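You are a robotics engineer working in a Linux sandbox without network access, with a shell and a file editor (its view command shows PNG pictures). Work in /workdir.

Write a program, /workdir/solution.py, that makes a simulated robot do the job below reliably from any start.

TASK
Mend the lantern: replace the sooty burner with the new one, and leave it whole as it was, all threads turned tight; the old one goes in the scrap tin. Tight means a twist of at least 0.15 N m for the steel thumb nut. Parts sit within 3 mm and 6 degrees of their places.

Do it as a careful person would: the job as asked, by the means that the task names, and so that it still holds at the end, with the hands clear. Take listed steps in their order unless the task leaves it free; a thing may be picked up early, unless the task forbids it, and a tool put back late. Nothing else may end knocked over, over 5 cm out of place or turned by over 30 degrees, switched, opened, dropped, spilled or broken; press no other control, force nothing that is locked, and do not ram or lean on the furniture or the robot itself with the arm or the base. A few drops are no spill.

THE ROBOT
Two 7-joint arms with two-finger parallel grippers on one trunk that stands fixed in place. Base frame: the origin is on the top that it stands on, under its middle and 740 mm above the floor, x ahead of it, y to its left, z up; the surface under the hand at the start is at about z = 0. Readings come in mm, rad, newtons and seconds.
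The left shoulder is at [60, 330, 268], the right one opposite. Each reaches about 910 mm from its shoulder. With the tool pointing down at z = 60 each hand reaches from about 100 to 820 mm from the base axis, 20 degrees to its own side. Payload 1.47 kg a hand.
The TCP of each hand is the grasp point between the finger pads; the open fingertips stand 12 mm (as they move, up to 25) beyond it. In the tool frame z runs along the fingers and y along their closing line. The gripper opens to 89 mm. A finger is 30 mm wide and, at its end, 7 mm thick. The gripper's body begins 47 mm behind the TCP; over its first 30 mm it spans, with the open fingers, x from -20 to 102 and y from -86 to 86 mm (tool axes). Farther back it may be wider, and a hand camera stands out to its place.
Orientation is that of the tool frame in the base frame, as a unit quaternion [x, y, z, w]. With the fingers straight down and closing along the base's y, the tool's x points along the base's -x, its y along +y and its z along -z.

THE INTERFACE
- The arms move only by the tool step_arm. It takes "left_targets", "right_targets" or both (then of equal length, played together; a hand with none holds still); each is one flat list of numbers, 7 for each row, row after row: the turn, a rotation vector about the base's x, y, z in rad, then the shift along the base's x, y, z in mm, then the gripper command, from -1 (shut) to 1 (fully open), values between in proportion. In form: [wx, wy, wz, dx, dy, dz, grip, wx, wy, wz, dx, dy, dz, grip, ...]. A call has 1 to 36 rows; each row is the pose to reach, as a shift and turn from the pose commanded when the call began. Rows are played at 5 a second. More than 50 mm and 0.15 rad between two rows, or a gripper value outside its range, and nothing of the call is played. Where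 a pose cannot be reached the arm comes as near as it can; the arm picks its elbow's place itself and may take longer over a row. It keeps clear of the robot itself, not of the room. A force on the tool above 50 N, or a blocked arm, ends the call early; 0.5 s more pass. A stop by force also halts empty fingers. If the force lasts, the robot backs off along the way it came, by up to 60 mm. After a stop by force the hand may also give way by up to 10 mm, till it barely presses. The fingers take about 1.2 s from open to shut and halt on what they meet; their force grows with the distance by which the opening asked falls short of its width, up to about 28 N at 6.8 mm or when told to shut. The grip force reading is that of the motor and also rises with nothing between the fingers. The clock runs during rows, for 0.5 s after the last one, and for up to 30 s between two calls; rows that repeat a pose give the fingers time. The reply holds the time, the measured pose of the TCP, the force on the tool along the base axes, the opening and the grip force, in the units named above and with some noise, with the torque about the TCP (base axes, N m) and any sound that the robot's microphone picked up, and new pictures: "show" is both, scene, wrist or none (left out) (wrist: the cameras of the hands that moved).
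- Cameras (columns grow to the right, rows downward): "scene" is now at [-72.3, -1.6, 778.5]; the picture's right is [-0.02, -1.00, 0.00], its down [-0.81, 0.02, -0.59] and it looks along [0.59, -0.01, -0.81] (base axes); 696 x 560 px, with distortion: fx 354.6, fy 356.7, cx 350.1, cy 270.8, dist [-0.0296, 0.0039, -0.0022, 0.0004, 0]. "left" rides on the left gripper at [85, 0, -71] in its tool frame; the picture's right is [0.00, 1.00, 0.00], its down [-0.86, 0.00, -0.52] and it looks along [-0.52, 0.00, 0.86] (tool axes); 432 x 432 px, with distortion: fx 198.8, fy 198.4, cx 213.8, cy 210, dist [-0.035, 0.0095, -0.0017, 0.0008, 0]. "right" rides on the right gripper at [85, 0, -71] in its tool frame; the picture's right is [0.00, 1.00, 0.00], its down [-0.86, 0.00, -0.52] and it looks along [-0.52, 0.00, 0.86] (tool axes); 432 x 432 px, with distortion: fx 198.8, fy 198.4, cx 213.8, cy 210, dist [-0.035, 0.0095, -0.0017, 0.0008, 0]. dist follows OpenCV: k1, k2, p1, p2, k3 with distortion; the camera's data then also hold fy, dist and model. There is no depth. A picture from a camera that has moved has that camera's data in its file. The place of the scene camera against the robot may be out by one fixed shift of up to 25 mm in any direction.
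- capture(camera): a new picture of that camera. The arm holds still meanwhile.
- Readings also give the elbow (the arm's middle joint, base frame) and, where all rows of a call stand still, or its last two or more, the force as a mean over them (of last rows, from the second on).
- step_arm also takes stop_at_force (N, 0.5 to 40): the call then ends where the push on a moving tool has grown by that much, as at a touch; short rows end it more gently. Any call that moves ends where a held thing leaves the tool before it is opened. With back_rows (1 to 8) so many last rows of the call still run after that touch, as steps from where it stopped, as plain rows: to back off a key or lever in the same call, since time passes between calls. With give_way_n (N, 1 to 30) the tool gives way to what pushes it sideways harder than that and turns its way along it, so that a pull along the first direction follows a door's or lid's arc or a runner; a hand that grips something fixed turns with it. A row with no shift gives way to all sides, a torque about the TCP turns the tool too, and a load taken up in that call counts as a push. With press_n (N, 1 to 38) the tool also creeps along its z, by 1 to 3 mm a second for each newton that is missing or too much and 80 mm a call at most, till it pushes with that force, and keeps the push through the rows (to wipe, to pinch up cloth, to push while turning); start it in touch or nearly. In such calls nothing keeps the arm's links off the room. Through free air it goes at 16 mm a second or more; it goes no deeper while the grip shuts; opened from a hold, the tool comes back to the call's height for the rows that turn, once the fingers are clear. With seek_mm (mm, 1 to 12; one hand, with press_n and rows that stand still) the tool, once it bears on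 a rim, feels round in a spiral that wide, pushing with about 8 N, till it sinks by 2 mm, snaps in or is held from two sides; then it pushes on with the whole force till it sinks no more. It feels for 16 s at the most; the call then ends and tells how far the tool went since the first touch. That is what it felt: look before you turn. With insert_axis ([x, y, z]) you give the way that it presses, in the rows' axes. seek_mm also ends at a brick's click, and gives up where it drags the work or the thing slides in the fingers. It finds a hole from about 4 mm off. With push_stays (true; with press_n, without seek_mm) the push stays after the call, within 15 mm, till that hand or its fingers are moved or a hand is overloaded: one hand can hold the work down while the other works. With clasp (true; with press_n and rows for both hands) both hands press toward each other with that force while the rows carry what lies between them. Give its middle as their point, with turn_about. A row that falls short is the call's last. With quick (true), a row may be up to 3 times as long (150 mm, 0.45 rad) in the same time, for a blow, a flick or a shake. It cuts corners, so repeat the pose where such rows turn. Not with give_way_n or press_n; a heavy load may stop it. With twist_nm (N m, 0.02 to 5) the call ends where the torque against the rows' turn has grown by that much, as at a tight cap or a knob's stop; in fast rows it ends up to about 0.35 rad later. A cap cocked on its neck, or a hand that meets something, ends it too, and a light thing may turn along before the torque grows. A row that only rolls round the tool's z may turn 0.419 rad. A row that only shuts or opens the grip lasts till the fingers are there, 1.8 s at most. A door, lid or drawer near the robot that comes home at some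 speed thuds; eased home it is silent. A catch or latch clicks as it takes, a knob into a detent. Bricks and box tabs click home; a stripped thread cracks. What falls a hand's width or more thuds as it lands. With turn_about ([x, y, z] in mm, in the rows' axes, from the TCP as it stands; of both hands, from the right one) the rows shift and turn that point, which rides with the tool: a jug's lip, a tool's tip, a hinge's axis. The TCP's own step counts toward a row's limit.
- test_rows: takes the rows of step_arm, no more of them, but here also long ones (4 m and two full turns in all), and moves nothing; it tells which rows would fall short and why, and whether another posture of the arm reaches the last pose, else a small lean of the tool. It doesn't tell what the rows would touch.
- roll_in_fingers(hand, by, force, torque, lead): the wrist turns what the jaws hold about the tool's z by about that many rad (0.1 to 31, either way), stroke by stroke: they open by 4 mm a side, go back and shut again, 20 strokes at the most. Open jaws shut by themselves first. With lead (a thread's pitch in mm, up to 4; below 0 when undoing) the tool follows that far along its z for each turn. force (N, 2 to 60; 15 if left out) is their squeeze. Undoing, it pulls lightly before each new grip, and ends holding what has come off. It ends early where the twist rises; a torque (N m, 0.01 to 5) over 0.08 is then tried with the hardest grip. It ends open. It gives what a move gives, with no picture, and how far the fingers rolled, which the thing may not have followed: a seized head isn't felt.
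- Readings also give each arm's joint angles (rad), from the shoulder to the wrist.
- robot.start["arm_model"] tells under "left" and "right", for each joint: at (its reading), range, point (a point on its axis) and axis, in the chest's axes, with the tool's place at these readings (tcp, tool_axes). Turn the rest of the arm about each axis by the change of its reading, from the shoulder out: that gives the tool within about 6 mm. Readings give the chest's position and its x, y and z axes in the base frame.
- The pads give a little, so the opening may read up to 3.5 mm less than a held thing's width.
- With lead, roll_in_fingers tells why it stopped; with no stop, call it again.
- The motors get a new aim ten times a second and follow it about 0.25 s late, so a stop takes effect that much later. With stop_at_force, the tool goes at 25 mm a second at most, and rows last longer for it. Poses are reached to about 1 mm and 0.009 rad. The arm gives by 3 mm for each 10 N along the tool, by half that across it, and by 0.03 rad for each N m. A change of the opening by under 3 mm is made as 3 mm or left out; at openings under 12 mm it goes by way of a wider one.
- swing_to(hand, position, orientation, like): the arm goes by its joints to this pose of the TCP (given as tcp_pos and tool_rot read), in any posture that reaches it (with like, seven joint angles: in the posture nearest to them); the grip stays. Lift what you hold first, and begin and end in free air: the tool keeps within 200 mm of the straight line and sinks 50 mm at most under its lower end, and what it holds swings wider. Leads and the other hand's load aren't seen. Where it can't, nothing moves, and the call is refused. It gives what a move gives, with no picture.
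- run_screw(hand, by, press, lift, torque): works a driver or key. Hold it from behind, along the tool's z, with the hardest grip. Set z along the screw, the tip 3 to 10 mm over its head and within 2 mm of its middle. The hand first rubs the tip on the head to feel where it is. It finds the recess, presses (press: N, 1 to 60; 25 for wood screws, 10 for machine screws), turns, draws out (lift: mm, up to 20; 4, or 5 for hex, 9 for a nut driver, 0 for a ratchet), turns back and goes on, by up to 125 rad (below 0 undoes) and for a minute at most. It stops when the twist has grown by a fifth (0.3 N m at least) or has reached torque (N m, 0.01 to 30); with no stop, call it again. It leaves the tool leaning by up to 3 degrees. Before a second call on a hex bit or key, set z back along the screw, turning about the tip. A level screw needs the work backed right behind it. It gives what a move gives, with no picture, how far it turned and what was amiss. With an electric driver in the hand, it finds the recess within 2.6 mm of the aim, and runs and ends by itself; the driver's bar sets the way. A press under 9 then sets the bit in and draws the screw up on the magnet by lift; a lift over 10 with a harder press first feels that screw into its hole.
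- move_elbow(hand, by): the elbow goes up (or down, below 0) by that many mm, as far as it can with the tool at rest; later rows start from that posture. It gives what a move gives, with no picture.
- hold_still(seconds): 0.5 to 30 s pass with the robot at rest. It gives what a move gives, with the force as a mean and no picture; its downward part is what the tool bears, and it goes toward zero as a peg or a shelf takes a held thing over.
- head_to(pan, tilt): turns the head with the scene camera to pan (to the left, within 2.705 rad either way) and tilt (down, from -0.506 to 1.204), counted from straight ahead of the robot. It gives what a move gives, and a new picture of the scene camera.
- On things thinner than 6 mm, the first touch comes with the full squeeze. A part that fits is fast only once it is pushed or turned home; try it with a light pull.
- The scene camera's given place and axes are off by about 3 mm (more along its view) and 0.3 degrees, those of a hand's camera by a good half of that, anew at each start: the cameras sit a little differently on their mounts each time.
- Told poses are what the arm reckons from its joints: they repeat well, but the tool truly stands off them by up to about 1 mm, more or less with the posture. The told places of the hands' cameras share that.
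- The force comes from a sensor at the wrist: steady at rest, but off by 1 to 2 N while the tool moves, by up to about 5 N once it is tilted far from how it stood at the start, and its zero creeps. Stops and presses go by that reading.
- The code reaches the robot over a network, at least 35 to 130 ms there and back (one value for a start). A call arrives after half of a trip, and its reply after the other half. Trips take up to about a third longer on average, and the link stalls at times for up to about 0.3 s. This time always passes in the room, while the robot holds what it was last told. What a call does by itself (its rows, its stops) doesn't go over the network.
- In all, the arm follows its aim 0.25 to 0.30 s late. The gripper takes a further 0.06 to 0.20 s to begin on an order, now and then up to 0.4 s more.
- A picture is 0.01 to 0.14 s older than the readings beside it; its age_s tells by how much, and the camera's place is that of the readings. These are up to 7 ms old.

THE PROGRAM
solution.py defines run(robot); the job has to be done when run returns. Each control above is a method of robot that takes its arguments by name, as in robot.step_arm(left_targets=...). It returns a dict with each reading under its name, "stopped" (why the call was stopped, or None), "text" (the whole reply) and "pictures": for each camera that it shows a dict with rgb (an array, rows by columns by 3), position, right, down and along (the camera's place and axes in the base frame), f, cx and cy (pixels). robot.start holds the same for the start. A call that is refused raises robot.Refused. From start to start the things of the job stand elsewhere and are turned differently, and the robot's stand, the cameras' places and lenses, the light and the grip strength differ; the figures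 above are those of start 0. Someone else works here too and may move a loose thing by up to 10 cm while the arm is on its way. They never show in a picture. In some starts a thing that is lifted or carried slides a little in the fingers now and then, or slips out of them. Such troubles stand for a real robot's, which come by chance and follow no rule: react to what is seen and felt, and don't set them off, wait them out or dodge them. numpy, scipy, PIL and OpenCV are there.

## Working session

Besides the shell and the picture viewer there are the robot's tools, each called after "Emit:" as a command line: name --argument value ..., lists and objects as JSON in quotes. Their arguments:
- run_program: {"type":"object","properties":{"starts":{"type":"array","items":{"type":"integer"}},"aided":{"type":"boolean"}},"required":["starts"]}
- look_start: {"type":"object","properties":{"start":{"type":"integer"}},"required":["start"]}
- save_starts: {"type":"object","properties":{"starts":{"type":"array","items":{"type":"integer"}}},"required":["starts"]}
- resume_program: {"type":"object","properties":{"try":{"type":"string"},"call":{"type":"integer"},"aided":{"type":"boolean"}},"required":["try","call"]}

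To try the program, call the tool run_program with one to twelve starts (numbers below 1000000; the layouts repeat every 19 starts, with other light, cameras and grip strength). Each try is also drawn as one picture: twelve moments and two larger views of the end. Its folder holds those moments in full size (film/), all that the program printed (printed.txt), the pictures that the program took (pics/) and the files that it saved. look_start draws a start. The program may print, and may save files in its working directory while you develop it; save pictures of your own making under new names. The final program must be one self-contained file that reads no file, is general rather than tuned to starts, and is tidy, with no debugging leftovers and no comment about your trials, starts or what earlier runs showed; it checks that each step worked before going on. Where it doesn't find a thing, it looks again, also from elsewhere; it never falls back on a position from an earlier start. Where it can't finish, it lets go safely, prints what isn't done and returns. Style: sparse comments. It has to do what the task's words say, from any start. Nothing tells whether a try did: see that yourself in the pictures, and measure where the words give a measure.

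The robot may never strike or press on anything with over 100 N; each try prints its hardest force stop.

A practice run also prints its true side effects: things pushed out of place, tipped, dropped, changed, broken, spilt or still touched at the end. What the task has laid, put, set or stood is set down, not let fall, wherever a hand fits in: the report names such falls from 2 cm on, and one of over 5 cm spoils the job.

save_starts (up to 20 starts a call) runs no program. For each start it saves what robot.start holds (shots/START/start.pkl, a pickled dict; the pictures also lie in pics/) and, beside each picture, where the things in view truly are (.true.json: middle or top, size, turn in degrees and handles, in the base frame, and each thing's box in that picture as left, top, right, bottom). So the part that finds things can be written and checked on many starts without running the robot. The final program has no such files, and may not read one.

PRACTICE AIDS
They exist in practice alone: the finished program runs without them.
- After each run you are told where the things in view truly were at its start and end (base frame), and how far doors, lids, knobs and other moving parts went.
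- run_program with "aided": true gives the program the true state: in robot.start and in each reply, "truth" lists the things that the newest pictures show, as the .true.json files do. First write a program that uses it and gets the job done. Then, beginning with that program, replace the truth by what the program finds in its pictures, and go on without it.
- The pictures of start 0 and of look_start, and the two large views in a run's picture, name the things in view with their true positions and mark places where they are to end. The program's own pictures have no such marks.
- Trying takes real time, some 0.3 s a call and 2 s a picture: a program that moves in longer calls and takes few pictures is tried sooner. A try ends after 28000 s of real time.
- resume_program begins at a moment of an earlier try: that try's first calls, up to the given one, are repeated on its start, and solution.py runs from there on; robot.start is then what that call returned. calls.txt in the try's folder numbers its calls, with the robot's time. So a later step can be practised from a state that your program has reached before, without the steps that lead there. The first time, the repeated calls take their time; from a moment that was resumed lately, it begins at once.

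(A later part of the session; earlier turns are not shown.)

```bash
cd /workdir && ls -la . src dev && wc -l src/*
```

```text
.:
total 44
drwxr-xr-x  8 agent agent 4096 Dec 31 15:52 .
drwxr-xr-x 22 root  root  4096 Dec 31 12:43 ..
drwxr-xr-x  2 agent agent 4096 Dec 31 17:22 dev
drwxr-xr-x  2 agent agent 4096 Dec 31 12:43 pics
drwxr-xr-x 60 agent agent 4096 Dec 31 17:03 runs
drwxr-xr-x 21 agent agent 4096 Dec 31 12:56 shots
-rw-r--r--  1 agent agent 4622 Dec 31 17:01 solution.py
drwxr-xr-x  2 agent agent 4096 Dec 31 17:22 src
drwxr-xr-x  3 agent agent 4096 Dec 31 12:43 start0

dev:
total 5960
drwxr-xr-x 2 agent agent    4096 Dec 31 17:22 .
drwxr-xr-x 8 agent agent    4096 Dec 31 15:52 ..
-rw-r--r-- 1 agent agent 1729645 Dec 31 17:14 a.png
-rw-r--r-- 1 agent agent 4176561 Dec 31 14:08 b.png
-rw-r--r-- 1 agent agent    3140 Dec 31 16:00 ba.py
-rw-r--r-- 1 agent agent    4353 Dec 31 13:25 base.py
-rw-r--r-- 1 agent agent    1781 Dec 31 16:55 cal.pkl
-rw-r--r-- 1 agent agent     723 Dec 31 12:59 e1.py
-rw-r--r-- 1 agent agent    2332 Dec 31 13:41 e10.py
-rw-r--r-- 1 agent agent    1044 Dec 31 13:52 e11.py
-rw-r--r-- 1 agent agent    1283 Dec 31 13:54 e12.py
-rw-r--r-- 1 agent agent    1751 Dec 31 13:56 e13.py
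-rw-r--r-- 1 agent agent    1280 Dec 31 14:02 e14.py
-rw-r--r-- 1 agent agent    1838 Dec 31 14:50 e15.py
-rw-r--r-- 1 agent agent    3070 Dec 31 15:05 e16.py
-rw-r--r-- 1 agent agent    2910 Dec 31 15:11 e17.py
-rw-r--r-- 1 agent agent    1516 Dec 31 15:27 e18.py
-rw-r--r-- 1 agent agent    2657 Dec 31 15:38 e19.py
-rw-r--r-- 1 agent agent     948 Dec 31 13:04 e2.py
-rw-r--r-- 1 agent agent    1776 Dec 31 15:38 e20.py
-rw-r--r-- 1 agent agent    1066 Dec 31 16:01 e21.py
-rw-r--r-- 1 agent agent     269 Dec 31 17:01 e22.py
-rw-r--r-- 1 agent agent    1256 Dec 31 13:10 e3.py
-rw-r--r-- 1 agent agent     816 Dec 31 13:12 e4.py
-rw-r--r-- 1 agent agent     806 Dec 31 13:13 e5.py
-rw-r--r-- 1 agent agent    1663 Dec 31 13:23 e6.py
-rw-r--r-- 1 agent agent    1051 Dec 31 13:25 e7.py
-rw-r--r-- 1 agent agent    1237 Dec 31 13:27 e8.py
-rw-r--r-- 1 agent agent    3353 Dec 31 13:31 e9.py
-rw-r--r-- 1 agent agent    3161 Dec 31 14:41 k0.py
-rw-r--r-- 1 agent agent     466 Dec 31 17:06 k1.py
-rw-r--r-- 1 agent agent    2110 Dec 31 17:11 lib.py
-rw-r--r-- 1 agent agent     731 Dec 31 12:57 mont.py
-rw-r--r-- 1 agent agent    2977 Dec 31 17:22 p0.py
-rw-r--r-- 1 agent agent    1212 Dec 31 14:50 t0.py
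-rw-r--r-- 1 agent agent     729 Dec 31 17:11 t1.py
-rw-r--r-- 1 agent agent     941 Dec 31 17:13 t2.py
-rw-r--r-- 1 agent agent    1259 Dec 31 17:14 t3.py
-rw-r--r-- 1 agent agent     725 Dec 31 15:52 v1.py
-rw-r--r-- 1 agent agent     522 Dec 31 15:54 v2.py
-rw-r--r-- 1 agent agent    1421 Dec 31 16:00 v3.py
-rw-r--r-- 1 agent agent     328 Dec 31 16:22 v4.py
-rw-r--r-- 1 agent agent     411 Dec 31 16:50 v5.py
-rw-r--r-- 1 agent agent    3822 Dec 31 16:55 v6.py
-rw-r--r-- 1 agent agent     413 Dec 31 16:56 v7.py
-rw-r--r-- 1 agent agent    4642 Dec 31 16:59 v8.py
-rw-r--r-- 1 agent agent    1834 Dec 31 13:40 vis.py

src:
total 68
drwxr-xr-x 2 agent agent  4096 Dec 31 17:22 .
drwxr-xr-x 8 agent agent  4096 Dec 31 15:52 ..
-rw-r--r-- 1 agent agent  6094 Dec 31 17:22 10_shapes.py
-rw-r--r-- 1 agent agent  5225 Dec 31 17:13 15_arms.py
-rw-r--r-- 1 agent agent 11323 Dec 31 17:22 20_sight.py
-rw-r--r-- 1 agent agent  5827 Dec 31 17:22 30_room.py
-rw-r--r-- 1 agent agent  2715 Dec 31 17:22 40_things.py
-rw-r--r-- 1 agent agent  3587 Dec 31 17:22 50_hands.py
-rw-r--r-- 1 agent agent 13782 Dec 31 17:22 60_planner.py
  185 src/10_shapes.py
   97 src/15_arms.py
  236 src/20_sight.py
  111 src/30_room.py
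   64 src/40_things.py
   84 src/50_hands.py
  254 src/60_planner.py
 1031 total
```

```bash
cd /workdir && cat src/10_shapes.py src/15_arms.py
```

```text
"""Mend the lantern: take it apart, swap the burner, build it up again and tighten the nuts.

Lengths are in mm and angles in rad. A pose is a 4x4 matrix in the base frame.
"""
from dataclasses import dataclass
from functools import cached_property
from itertools import islice, product

import cv2
import numpy as np
from scipy.ndimage import gaussian_filter1d, maximum_filter
from scipy.spatial import ConvexHull
from scipy.spatial.distance import cdist
from scipy.spatial.transform import Rotation

DEG = np.pi / 180
UP = np.array([0.0, 0.0, 1.0])
HANDS = ("left", "right")


class Trouble(Exception):
    """A step did not work."""


class Slipped(Trouble):
    """The held part has left the fingers."""


# ---------------------------------------------------------------- poses

def norm(v):
    return np.linalg.norm(v, axis=-1)


def wrap(angle):
    return (angle + np.pi) % (2 * np.pi) - np.pi


def pose(shift=(0, 0, 0), turn=(0, 0, 0)):
    T = np.eye(4)
    T[:3, :3] = cv2.Rodrigues(np.array(turn, float))[0]
    T[:3, 3] = shift
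    return T


def standing(x, y, z=0.0, yaw=0.0):
    return pose((x, y, z), (0, 0, yaw))


def downward(x, y, z, yaw=0.0, lean=0.0):
    """Tool pose with the fingers down and the camera toward yaw; lean tips the fingers that way."""
    return standing(x, y, z, yaw) @ pose(turn=(np.pi, 0, 0)) @ pose(turn=(0, lean, 0))


def raised(T, dz):
    return pose((0, 0, dz)) @ T


def spun(T, angle):
    """T turned about the upright through its own origin."""
    return pose(T[:3, 3], (0, 0, angle)) @ pose(-T[:3, 3]) @ T


def backed(tool, distance):
    return tool @ pose((0, 0, -distance))


def yaw_of(T):
    return np.arctan2(T[1, 0], T[0, 0])


def tilt_of(T):
    return np.arccos(np.clip(T[2, 2], -1, 1))


def turn_between(A, B):
    return Rotation.from_matrix(B[:3, :3] @ A[:3, :3].T).as_rotvec()


def between(A, B, share):
    T = pose(turn=share * turn_between(A, B)) @ A
    T[:3, 3] = A[:3, 3] + share * (B[:3, 3] - A[:3, 3])
    return T


def gap(A, B):
    return norm(A[:3, 3] - B[:3, 3])


def apply(T, points):
    return np.asarray(points, float) @ T[:3, :3].T + T[:3, 3]


def circle(n):
    angles = np.arange(n) * 2 * np.pi / n
    return np.stack([np.cos(angles), np.sin(angles)], -1)


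inverse = np.linalg.inv


# ---------------------------------------------------------------- shapes of the parts

class Solid:
    """A convex piece. `look` says how its outline shows; one that `hides` covers what is behind."""

    def __init__(self, look, points, hides=True, weight=1.0):
        self.look, self.points, self.weight = look, np.asarray(points, float), weight
        self.planes = np.unique(ConvexHull(self.points).equations.round(5), axis=0) if hides else None

    def moved(self, T):
        return Solid(self.look, apply(T, self.points), self.planes is not None, self.weight)


def turned(look, *profile, **options):
    sides = 48 if max(r for r, _ in profile) > 15 else 20
    points = [(*(r * c), z) for r, z in profile for c in circle(sides)]
    return Solid(look, points, **{"hides": len(profile) > 1, **options})


def block(look, xs, ys, zs, **options):
    return Solid(look, list(product(xs, ys, zs)), **options)


def placed(solids, T):
    return [solid.moved(T) for solid in solids]


POST = 52.0
ON_EDGE = (np.pi / 2, 0, 0)
BASE = [
    turned("blue", (65.7, 0), (65.7, 3)),
    turned("blue", (64.5, 3), (64.5, 22), (60, 29.6), (17, 35)),
    turned("brass", (8.4, 28), (8.4, 42)).moved(pose((0, -45, 0))),
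    *[piece.moved(pose((x, 0, 0))) for x in (POST, -POST) for piece in (
        turned("blue", (5.1, 26), (5.1, 151)),
        turned("edge", (2.8, 151), (2.8, 167)))],
]
COLLAR = [turned("brass", (17.2, 33), (17.2, 45.5)), turned("hole", (13, 45.5))]
HOOD = [
    turned("blue", (29.5, 0), (30.2, 12), (19, 18)),
    turned("blue", (19, 12), (19, 36.5)),
    turned("blue", (26, 36.5), (26, 37.3), (8, 45)),
    block("blue", (-61.8, 61.8), (-8, 8), (7, 12), weight=1.5),
    turned(None, (10, -2), (12, 0), (10, 2)).moved(pose((0, 0, 56), ON_EDGE)),
]
HOLES = [turned("edge", (3.8, 12), weight=2.0).moved(pose((x, 0, 0))) for x in (POST, -POST)]
NUT = [
    turned("edge", (11.7, 4), (11.8, 14.9), weight=0.4),
    turned("edge", (11.7, 15)),
    turned("hole", (3.1, 15), weight=4.0),
]
BURNER = [
    turned("brass", (11, 0), (11, 9)),
    turned("brass", (28.3, 9), (29.3, 20.4), hides=False),
    turned(None, (28, 9), (28, 13)),
    turned("edge", (13.9, 14), (13.9, 31), (8, 39), weight=0.3),
    block("pale", (-5.8, 5.8), (-1.3, 1.3), (39, 42)),
    turned("brass", (5.9, 38.3), (5.9, 41.3), weight=2.5).moved(pose((0, 0, 11.8), ON_EDGE)),
]
SOOTY = [Solid("hole" if solid.look == "brass" else None, solid.points, solid.planes is not None, solid.weight)
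         for solid in BURNER]
GLOBE = [
    turned("glass", (25, 0), (31, 12), (35, 25), (38, 38), (36.5, 52), (32, 66), hides=False, weight=0.4),
    turned("line", (23.5, 100.3), weight=2.0),
]
TIN_RIM = [(sx * 49 + 11 * x, sy * 39 + 11 * y) for sx in (-1, 1) for sy in (-1, 1) for x, y in circle(12)]
TIN = [Solid("edge", [(x, y, 28) for x, y in TIN_RIM], hides=False)]
OPEN_FINGERS = [piece for side in (-1, 1) for piece in (
    block("dark", (-14.1, 14), (side * 44.4, side * 47.4), (-25, 9.9)),
    block("dark", (-14, 14.6), (side * 46.4, side * 52.4), (-28, 10.45)),
    block("dark", (-9, 9), (side * 49.4, side * 57.5), (-35, -1.3)),
    block(None, (-20, 20), (side * 41.4, side * 95), (-80, -20)))]


def fingers(opening):
    """The gripper as its own camera sees it, in the tool frame."""
    tip = np.interp(opening, (0, 24, 50, 70, 89), (25, 25, 22.7, 18.5, 12)) + 1.5
    inner = opening / 2 - 1.2
    solids = [block(None, (-30, 31), (-60, 60), (-90, -45))]
    for side in (-1, 1):
        solids += [block(None, (-17, 17), (side * inner, side * (inner + 10)), (tip - 46, tip)),
                   block(None, (-12, 12), (side * inner, side * (inner + 17)), (tip - 46, tip - 8)),
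                   block(None, (-19, 19), (side * (inner + 3), side * (inner + 50)), (tip - 90, tip - 34))]
    return solids


# ---------------------------------------------------------------- model of the arms

# The left arm is the mirror image of the right one.
MIRROR = {"right": np.eye(4), "left": np.diag([1.0, -1, 1, 1])}
FOOT = {"right": np.array([60.0, -330]), "left": np.array([60.0, 330])}
OTHER = {"left": "right", "right": "left"}
CHAIN = [pose(shift, (twist * DEG, 0, 0)) for shift, twist in (
    ((0, 0, 268), 0), ((0, 0, 0), -90), ((0, -293, 0), 90), ((52.5, 0, 0), 90),
    ((77.5, -342.5, 0), 90), ((0, 0, 0), 90), ((76, 97, 0), -90))]
SENSE = np.array([1, 1, 1, -1, 1, 1, 1])
LOWEST = np.array([-2.95, -1.9, -2.95, 0.65, -2.95, -1.55, -2.95])
HIGHEST = np.array([2.95, 1.95, 2.95, 2.95, 2.95, 3.0, 2.95])


def balls(*capsules):
    """Rows of x, y, z, radius that fill the given (end, end, radius) capsules."""
    return np.array([(*point, r) for a, b, r in capsules
                     for point in np.linspace(a, b, 1 + int(np.ceil(norm(np.subtract(a, b)) / r)))])


LINK_BALLS = [
    balls(((0, 0, 40), (0, 0, 225), 48), ((0, 0, 0), (0, 0, 0), 65), ((-60, 0, 25), (-80, 0, 25), 25)),
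    balls(((0, 0, 0), (0, 0, 0), 54)),
    balls(((0, 0, 65), (0, -110, 72), 51), ((0, -125, 35), (0, -130, 0), 48), ((0, -175, 0), (0, -220, 0), 47)),
    balls(((20, 0, -40), (52, 0, 0), 52)),
    balls(((0, 0, 45), (60, -60, 50), 47), ((70, -85, 20), (77, -200, 0), 43)),
    balls(((0, 15, -105), (0, 30, -70), 40), ((0, 35, -35), (0, 40, 0), 37)),
    balls(((0, 0, 0), (76, 0, 0), 43), ((76, 40, 0), (76, 80, 0), 42)),
    balls(((0, -20, -80), (0, -10, -145), 36), ((0, 20, -80), (0, 10, -145), 36), ((55, 0, -120), (95, 0, -82), 20),
          ((-42, -12, -102), (-42, 12, -102), 24), ((0, 60, -40), (0, 36, 6), 18), ((0, -60, -40), (0, -36, 6), 18)),
]
BALL_LINK = np.concatenate([[k] * len(rows) for k, rows in enumerate(LINK_BALLS)])
TRUNK = balls(((0, 0, 15), (0, 0, 15), 60), ((-85, 0, 90), (48, 0, 90), 34), ((0, 0, 110), (-160, 0, 800), 27),
              ((-140, 0, 850), (-140, 0, 850), 125))


def links(joints):
    """Frames of the right arm's foot and links for rows of joint angles; the last is the tool's."""
    angles = np.atleast_2d(joints) * SENSE + (0, 0, 0, np.pi, 0, 0, 0)
    spins = np.tile(np.eye(4), (*angles.shape, 1, 1))
    spins[..., 0, 0] = spins[..., 1, 1] = np.cos(angles)
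    spins[..., 1, 0], spins[..., 0, 1] = np.sin(angles), -np.sin(angles)
    spins[:, 6, 2, 3] = 150
    frames = [np.tile(standing(*FOOT["right"]), (len(angles), 1, 1))]
    for k, step in enumerate(CHAIN):
        frames.append(frames[-1] @ step @ spins[:, k])
    return np.stack(frames, 1)


def tool_at(side, joints):
    return MIRROR[side] @ links(joints)[0, -1] @ MIRROR[side]


def body(side, joints, load=np.zeros((0, 4))):
    """Balls that fill the arm and its load (balls in the tool frame), for rows of joint angles."""
    rows = np.vstack([*LINK_BALLS, load @ MIRROR[side]])
    frames = links(joints)[:, np.append(BALL_LINK, np.full(len(load), 7))]
    centres = (frames[..., :3, :3] @ rows[:, :3, None])[..., 0] + frames[..., :3, 3]
    return np.concatenate([centres, np.tile(rows[:, 3:], (len(frames), 1, 1))], -1) @ MIRROR[side]


def postures(side, tools, swivel=0.0):
    """Elbow-up joint angles for each tool pose, with the third joint at swivel, and which are valid."""
    goals = MIRROR[side] @ np.reshape(tools, (-1, 4, 4)) @ MIRROR[side]
    flange = goals[:, :3, 3] - 247 * goals[:, :3, 2] - (*FOOT["right"], 268)
    heading = np.arctan2(flange[:, 1], flange[:, 0])
    outward = np.c_[np.cos(heading), np.sin(heading), 0 * heading]
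    pitch = np.arctan2((goals[:, :3, 2] * outward).sum(1), -goals[:, 2, 2])
    out, up = norm(flange[:, :2]) - 76 * np.cos(pitch), flange[:, 2] - 76 * np.sin(pitch)
    upper, lower = np.hypot(293, 52.5), np.hypot(342.5, 77.5)
    span = np.clip(np.hypot(out, up), 60, upper + lower - 1)
    q = np.zeros((len(goals), 7))
    q[:, 0] = heading
    q[:, 1] = (np.arctan2(out, up) - np.arccos((upper ** 2 + span ** 2 - lower ** 2) / (2 * upper * span))
               - np.arctan2(52.5, 293))
    q[:, 3] = (np.arccos((span ** 2 - upper ** 2 - lower ** 2) / (2 * upper * lower))
               + np.arctan2(52.5, 293) + np.arctan2(77.5, 342.5))
    q[:, 5] = np.pi - q[:, 3] - q[:, 1] - pitch
    unrolled = links(q)[:, -1]
    q[:, 6] = np.arctan2(*[(goals[:, :3, 0] * unrolled[:, :3, k]).sum(1) for k in (1, 0)])
    q[:, 2] = swivel
    q[:, 0] -= swivel
    free = [0, 1, 3, 4, 5, 6]
    for _ in range(12):
        frames = links(q)
        tool, axes = frames[:, -1], frames[:, 1:, :3, 2][:, free]
        miss = np.c_[(goals[:, :3, 3] - tool[:, :3, 3]) / 300,
                     0.5 * np.cross(tool[:, :3, :3], goals[:, :3, :3], axis=1).sum(2)]
        if abs(miss).max() < 1e-4:
            break
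        rates = np.concatenate([np.cross(axes, tool[:, None, :3, 3] - frames[:, 1:, :3, 3][:, free]) / 300, axes], -1)
        step = np.linalg.solve(rates @ rates.transpose(0, 2, 1) + 1e-4 * np.eye(6), rates @ miss[..., None])[..., 0]
        q[:, free] += SENSE[free] * step / np.maximum(1, 2 * abs(step).max(1, keepdims=True))
    q[:, [0, 4, 6]] = wrap(q[:, [0, 4, 6]])
    return q, (norm(miss) < 1e-3) & (q > LOWEST).all(1) & (q < HIGHEST).all(1)
```

```bash
cd /workdir && cat src/20_sight.py src/30_room.py
```

```text
# ---------------------------------------------------------------- fitting shapes to pictures

class Mount:
    """How a camera truly sits against its told place: a shift and a turn in its own axes."""

    def __init__(self, shift, turn):
        self.error = np.zeros(6)
        self.certainty = np.diag([shift ** -2.0] * 3 + [turn ** -2.0] * 3)


class View:
    """A picture with its camera. `screens` are (solids, pose) pairs that may hide other things."""

    def __init__(self, picture, mount, screens=()):
        self.rgb = np.asarray(picture["rgb"], np.float32)
        self.told = np.eye(4)
        self.told[:3] = np.array([picture[key] for key in ("right", "down", "along", "position")]).T
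        self.focal = np.array([picture["f"], picture.get("fy", picture["f"])])
        self.centre = np.array([picture["cx"], picture["cy"]])
        self.dist = picture.get("dist", (0, 0, 0, 0, 0))
        self.mount, self.screens = mount, list(screens)
        self.open = np.ones(self.rgb.shape[:2], np.float32)

    @property
    def camera(self):
        return self.told @ pose(self.mount.error[:3], self.mount.error[3:])

    def pixels(self, local):
        depth = np.maximum(local[..., 2], 1e-3)
        x, y = np.clip(local[..., 0] / depth, -3, 3), np.clip(local[..., 1] / depth, -3, 3)
        k1, k2, p1, p2, k3 = self.dist
        r2 = np.minimum(x * x + y * y, 3)
        k = 1 + r2 * (k1 + r2 * (k2 + r2 * k3))
        bent = np.stack([x * k + 2 * p1 * x * y + p2 * (r2 + 2 * x * x),
                         y * k + p1 * (r2 + 2 * y * y) + 2 * p2 * x * y], -1)
        return bent * self.focal + self.centre

    def project(self, points):
        return self.pixels(apply(inverse(self.camera), points))

    def paint(self, mask, points):
        local = apply(inverse(self.camera), points)
        local = local[local[:, 2] > 0.25 * norm(local)]
        if len(local) > 2:
            cv2.fillConvexPoly(mask, cv2.convexHull(self.pixels(local).round().astype(np.int32)), 0)

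    def blank(self, robot_balls):
        """Leave out the parts of the picture that show the robot."""
        for ball in robot_balls:
            self.paint(self.open, ball[:3] + (1.2 * ball[3] + 4) * SPHERE)

    @cached_property
    def clear(self):
        mask = self.open.copy()
        for solids, T in self.screens:
            for solid in solids:
                self.paint(mask, apply(T, solid.points))
        return mask

    @cached_property
    def tones(self):
        return np.log(self.rgb + 40) @ TONES


SPHERE = np.array([(*(np.cos(rise) * c), np.sin(rise)) for rise in np.arange(-75, 76, 25) * DEG for c in circle(14)])
# From red, green and blue to brightness, warmth and greenness.
TONES = np.array([[1 / 3, 1, -1], [1 / 3, 0, 2], [1 / 3, -1, -1]], np.float32)


def sample(image, pixels):
    flat = pixels.reshape(-1, 2).astype(np.float32)
    grid = np.resize(flat, (len(flat) // 1024 + 1, 1024, 2))
    values = cv2.remap(image, grid, None, cv2.INTER_LINEAR)
    return values.reshape(-1, *image.shape[2:])[:len(flat)].reshape(*pixels.shape[:-1], *image.shape[2:])


def hidden(solids, eye, points):
    """Which points lie behind one of the solids, seen from eye."""
    covered = np.zeros(len(points), bool)
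    for solid in solids:
        if solid.planes is None:
            continue
        rate = (points - eye) @ solid.planes[:, :3].T + 1e-9
        cross = -(solid.planes[:, :3] @ eye + solid.planes[:, 3] + 0.25) / rate
        enter = np.where(rate < 0, cross, 0).max(1)
        leave = np.where(rate > 0, cross, 1).min(1)
        covered |= np.maximum(enter, 0) < np.minimum(leave, 1)
    return covered


class Outline:
    """Points on the visible outlines of a shape, in its own frame, with their normals in the picture."""

    def __init__(self, shape, T, view, spacing=2.5):
        to_camera = inverse(view.camera) @ T
        rows, looks = [np.zeros((0, 6))], []
        for solid in shape:
            local = apply(to_camera, solid.points)
            if solid.look is None or local[:, 2].min() < 5:
                continue
            order = cv2.convexHull((1e3 * local[:, :2] / local[:, 2:]).astype(np.float32), returnPoints=False)[:, 0]
            order = np.append(order, order[0])
            corners = solid.points[order]
            run = np.append(0, np.cumsum(norm(np.diff(view.pixels(local[order]), axis=0)) + 1e-6))
            stops = np.arange(spacing / 2, run[-1], spacing)
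            side = np.searchsorted(run, stops) - 1
            along = corners[side + 1] - corners[side]
            points = corners[side] + along * ((stops - run[side]) / np.diff(run)[side])[:, None]
            way = view.pixels(apply(to_camera, points + 0.01 * along)) - view.pixels(apply(to_camera, points))
            way /= norm(way)[:, None] + 1e-12
            rows.append(np.c_[points, way[:, 1], -way[:, 0], np.full(len(points), solid.weight)])
            looks += [solid.look] * len(points)
        rows = np.vstack(rows)
        eye, world = view.camera[:3, 3], apply(T, rows[:, :3])
        own_eye, looks = apply(inverse(T), eye), np.array(looks, str)
        beyond = np.where(looks == "dark", 3.0, 1.0)[:, None]
        keep = ~hidden(shape, own_eye, own_eye + beyond * (rows[:, :3] - own_eye))
        self.whole = rows[keep, 5].sum()
        for solids, S in view.screens:
            keep &= ~hidden(solids, apply(inverse(S), eye), apply(inverse(S), world))
        pixels = view.project(world)
        for reach in (-3, 3):
            keep &= sample(view.open, pixels + reach * rows[:, 3:5]) > 0.99
        self.view, self.looks = view, looks[keep]
        self.points, self.normals, self.weights = rows[keep, :3], rows[keep, 3:5], rows[keep, 5]

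    def strength(self, step, bend):
        """How well changes of tone across the outline (step: outward slope) suit each point's look."""
        light, warm, green = np.moveaxis(step, -1, 0)
        anything = np.sqrt(light ** 2 + warm ** 2 + green ** 2)
        kinds = {"blue": np.maximum(warm, 0) + 0.25 * abs(light),
                 "pale": 1.5 * np.maximum(warm, 0),
                 "glass": 4 * np.maximum(warm, 0),
                 "brass": 0.6 * np.maximum(-warm - green, 0) + 0.5 * abs(light),
                 "hole": np.maximum(light, 0),
                 "dark": np.maximum(light, 0),
                 "line": 4 * np.maximum(-bend[..., 0], 0)}
        for look, value in kinds.items():
            anything = np.where(self.looks == look, value, anything)
        return anything

    def match(self, poses, blur):
        """Mean edge strength under the outline for each of many poses."""
        tones = cv2.GaussianBlur(self.view.tones, (0, 0), blur)
        to_camera = inverse(self.view.camera) @ poses
        pixels = self.view.pixels(self.points @ to_camera[:, :3, :3].transpose(0, 2, 1) + to_camera[:, None, :3, 3])
        reach = self.normals * (0.6 + blur)
        inner, middle, outer = (sample(tones, pixels + k * reach) for k in (-1, 0, 1))
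        strength = self.strength(outer - inner, outer + inner - 2 * middle)
        return strength / (strength + 0.15) @ self.weights

    def offsets(self, T, reach):
        """How far the nearest clear edge lies from each point, in pixels, and how clear it is."""
        steps = np.arange(-reach - 2, reach + 2.1, 0.5)
        pixels = self.view.project(apply(T, self.points)) + steps[:, None, None] * self.normals
        along = self.normals[:, ::-1] * (1, -1)
        colours = sum(sample(self.view.rgb, pixels + k * along) for k in (-1, 0, 1)) / 3 + 40
        tones = (colours / colours.mean(0) - 1) @ TONES
        strength = self.strength(2 * gaussian_filter1d(tones, 1.4, 0, 1, mode="nearest"),
                                 4 * gaussian_filter1d(tones, 1.9, 0, 2, mode="nearest"))
        peaks = strength[1:-1] * ((strength[1:-1] >= strength[2:]) & (strength[1:-1] > strength[:-2]))
        best = np.argmax(np.sqrt(peaks) * np.exp(-0.7 * (steps[1:-1, None] / reach) ** 2), 0)
        index = np.arange(len(best))
        before, top, after = (strength[best + k, index] for k in (0, 1, 2))
        fine = np.clip(0.25 * (after - before) / (2 * top - before - after + 1e-9), -0.25, 0.25)
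        top = peaks[best, index]
        return steps[best + 1] + fine, top ** 2 / (top ** 2 + 0.04 ** 2)


ON_TABLE = (50, 50, 0, 0, 0, 1.0)
ROUND_ON_TABLE = (50, 50, 0, 0, 0, 0)


def search(shape, T, views, span, step, yaws=(0.0,)):
    """The best of the poses on a level grid about T."""
    shifts = np.arange(-span, span + step / 2, step)
    best, best_score = T, -1.0
    for yaw in yaws:
        middle = spun(T, yaw)
        poses = np.repeat(middle[None], len(shifts) ** 2, 0)
        poses[:, :2, 3] += list(product(shifts, shifts))
        score, weight = np.zeros(len(poses)), 5.0
        for view in views:
            blur = max(0.5, 0.45 * step * view.focal[0] / gap(view.camera, T))
            outline = Outline(shape, middle, view, 2.5 + blur)
            if len(outline.points):
                score += outline.match(poses, blur)
                weight += outline.weights.sum()
        if score.max() / weight > best_score:
            best, best_score = poses[score.argmax()], score.max() / weight
    return best, best_score


def refine(shape, T, views, freedom=ON_TABLE, reaches=(4, 3, 2, 1.5, 1.5), calibrate=False):
    """Draw the outline onto the pictures' edges. Returns the pose and the share of it that is met.

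    freedom: how far the pose may be off, as shifts along and turns about its own axes.
    calibrate: the views are of one camera, whose mount is fitted too.
    """
    mount = views[0].mount
    prior = np.zeros((13, 13))
    prior[:6, :6] = np.diag((np.array(freedom, float) + 1e-6) ** -2)
    prior[6:12, 6:12] = mount.certainty if calibrate else 1e12 * np.eye(6)
    prior[12, 12] = 0.3 ** -2
    total, quality = np.zeros(13), 0.0
    for reach in reaches:
        normal, pull, met, seen, whole = prior.copy(), -prior @ total, 0.0, 0.0, 0.0
        for view in views:
            outline = Outline(shape, T, view)
            whole += outline.whole
            if len(outline.points) < 4:
                continue
            offset, clear = outline.offsets(T, reach)
            offset -= total[12]
            to_camera = inverse(view.camera) @ T
            local = apply(to_camera, outline.points)
            slope = ((view.pixels(local[:, None] + 0.01 * np.eye(3)) - view.pixels(local)[:, None])
                     * outline.normals[:, None]).sum(-1) / 0.01
            own = slope @ to_camera[:3, :3]
            rows = np.c_[own, np.cross(outline.points, own), -slope, -np.cross(local, slope), np.ones(len(own))]
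            weight = outline.weights * clear / (1 + (offset / (0.4 * reach)) ** 2) / 1.5 ** 2
            normal += rows.T @ (rows * weight[:, None])
            pull += rows.T @ (weight * offset)
            met += outline.weights @ (clear * (abs(offset) < 1.2))
            seen += outline.weights.sum()
        change = np.linalg.solve(normal, pull)
        total += change
        T = T @ pose(change[:3], change[3:6])
        if calibrate:
            mount.error = mount.error + change[6:12]
        quality = met / max(seen, 0.35 * whole, 1e-6)
    if calibrate:
        mount.certainty = inverse(inverse(normal)[6:12, 6:12])
    return T, quality


# ---------------------------------------------------------------- the table seen from above

CELL = 5.0
GRID = np.stack(np.meshgrid(np.arange(-600, 1150, CELL), np.arange(-1100, 1100, CELL), indexing="ij"), -1)


def on_grid(layer, points):
    cells = np.clip((np.asarray(points)[..., :2] - GRID[0, 0]) / CELL, 0, np.array(GRID.shape[:2]) - 1)
    return sample(layer, cells[..., ::-1])


class Plan:
    """Views laid onto a level plane, with their tones counted from those of the wood near a point."""

    def __init__(self, views, height=0.0, near=(150, 0)):
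        points = np.dstack([GRID, np.full(GRID.shape[:2], height)])
        tones, seen = [], []
        for view in views:
            local = apply(inverse(view.camera), points)
            pixels = view.pixels(local)
            tones.append(sample(np.log(cv2.GaussianBlur(view.rgb, (0, 0), 0.8) + 8) @ TONES, pixels))
            seen.append((sample(view.clear, pixels) > 0.99) & (local[..., 2] > 0.5 * norm(local))
                        & (norm(local) < 2.2 * view.camera[2, 3]))
        self.tones, self.seen = np.array(tones), np.array(seen)
        for mount in {view.mount for view in views}:
            own = [view.mount is mount for view in views]
            wood = self.tones[own][self.seen[own] & (norm(GRID - near) < 300)]
            self.tones[own] -= np.median(wood, 0) if len(wood) else 0
            self.seen[own] &= len(wood) > 800

    def share(self, colour):
        """For each cell, the share of the views seeing it in which it has that colour."""
        light, warm, green = np.moveaxis(self.tones, -1, 0)
        has = {"wood": (warm > -0.16) & (light > -1.1),
               "blue": (warm < -0.7) & (light < 0.25),
               "brass": green > 0.2,
               "grey": (warm < -0.22) & (warm > -0.8) & (light > -1.0),
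               "soot": (light < -0.7) & (warm < 0) & (warm > -0.7)}[colour]
        return self.mean(has)

    def mean(self, layers):
        return ((layers * self.seen).sum(0) / np.maximum(self.seen.sum(0), 1)).astype(np.float32)

    def patches(self, colour, radius, where):
        """The likeliest middles of a patch of that colour and size with wood around it."""
        offsets = np.arange(-radius - 35, radius + 36, CELL)
        distance = np.hypot(*np.meshgrid(offsets, offsets))
        known = self.seen.any(0).astype(np.float32)

        def around(layer, kernel):
            kernel = (kernel / kernel.sum()).astype(np.float32)
            return cv2.filter2D(layer, -1, kernel) / np.maximum(cv2.filter2D(known, -1, kernel), 0.6)

        inside = self.share(colour)
        score = around(inside, distance < radius) * where
        score *= around(self.share("wood") * (1 - inside), abs(distance - radius - 22) < 12) ** 2
        peaks = (score == maximum_filter(score, int(2 * radius / CELL))) & (score > 0.04)
        order = np.argsort(-score[peaks])[:4]
        return list(zip(GRID[peaks][order], score[peaks][order]))


class Room:
    """The table's edges, which of them may be walls, and what stands on it besides the job's things."""

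    CLUTTER_HEIGHT = 280

    def __init__(self, views):
        plan = Plan(views)
        self.edges = self.find_edges(plan)
        # An edge that a shoulder or the head overhangs cannot be a wall.
        overhangs = np.array([(*FOOT["left"], 125), (*FOOT["right"], 125), (-160, 0, 45)])
        self.walls = self.edges[(self.inside(overhangs, self.edges) > overhangs[:, 2:]).all(0)]
        self.margin = self.inside(GRID, self.edges).min(-1).astype(np.float32)
        warm = plan.mean(plan.tones[..., 1])
        clutter = (warm < -0.22) & (plan.share("wood") < 0.3) & (self.margin > 25)
        labels = cv2.connectedComponents(cv2.medianBlur(clutter.astype(np.uint8), 5))[1]
        cores = cv2.blur((clutter & (warm < -0.33)).astype(np.float32), (11, 11)) > 0.85
        bulky = np.isin(labels, labels[cores]) & (labels > 0)
        self.free = CELL * cv2.distanceTransform((~bulky).astype(np.uint8), cv2.DIST_L2, 5).clip(0, 200)

    @staticmethod
    def inside(points, edges):
        return edges[:, 2] - points[..., :2] @ edges[:, :2].T

    @staticmethod
    def find_edges(plan):
        """Four rows of outward normal and distance: the nearest long lines at which the wood ends."""
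        known = cv2.erode(plan.seen.any(0).astype(np.uint8), np.ones((7, 7))) > 0
        light, warm = (cv2.GaussianBlur(plan.mean(plan.tones[..., k]), (0, 0), 1.2) for k in (0, 1))
        known &= cv2.dilate(warm, np.ones((5, 5))) > -0.12
        points = GRID[known]
        light_slope, warm_slope = (np.stack(np.gradient(layer), -1)[known] for layer in (light, warm))

        def votes(angle, among=slice(None)):
            normal = np.array([np.cos(angle), np.sin(angle)])
            drop = np.clip((0.25 * abs(light_slope @ normal) - warm_slope @ normal - 0.012) / 0.02, 0, 1)
            bins = np.clip((points @ normal / CELL + 0.5).astype(int), 0, 299)[among]
            share = np.bincount(bins, drop[among], 300) / (maximum_filter(np.bincount(bins, minlength=300), 5) + 20)
            share[:int((max(foot @ normal for foot in [*FOOT.values(), np.zeros(2)]) + 30) / CELL)] = 0
            return gaussian_filter1d(share, 0.8)

        angle = max(np.arange(0, 90, 1.0) * DEG, key=lambda a: sum(votes(a + k * np.pi / 2).max() for k in range(4)))
        angles = angle + np.arange(4) * np.pi / 2
        edges = np.c_[np.cos(angles), np.sin(angles), [CELL * votes(a).argmax() for a in angles]]
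        for k in (0, 1, 2, 3) * 2:
            share = votes(angles[k], (Room.inside(points, edges[[k - 1, k - 3]]) > 0).all(1))
            peaks = np.flatnonzero((share == maximum_filter(share, 9)) & (share > max(0.7 * share.max(), 0.42)))
            edges[k, 2] = CELL * peaks[0] if len(peaks) else 1100
        return edges
```

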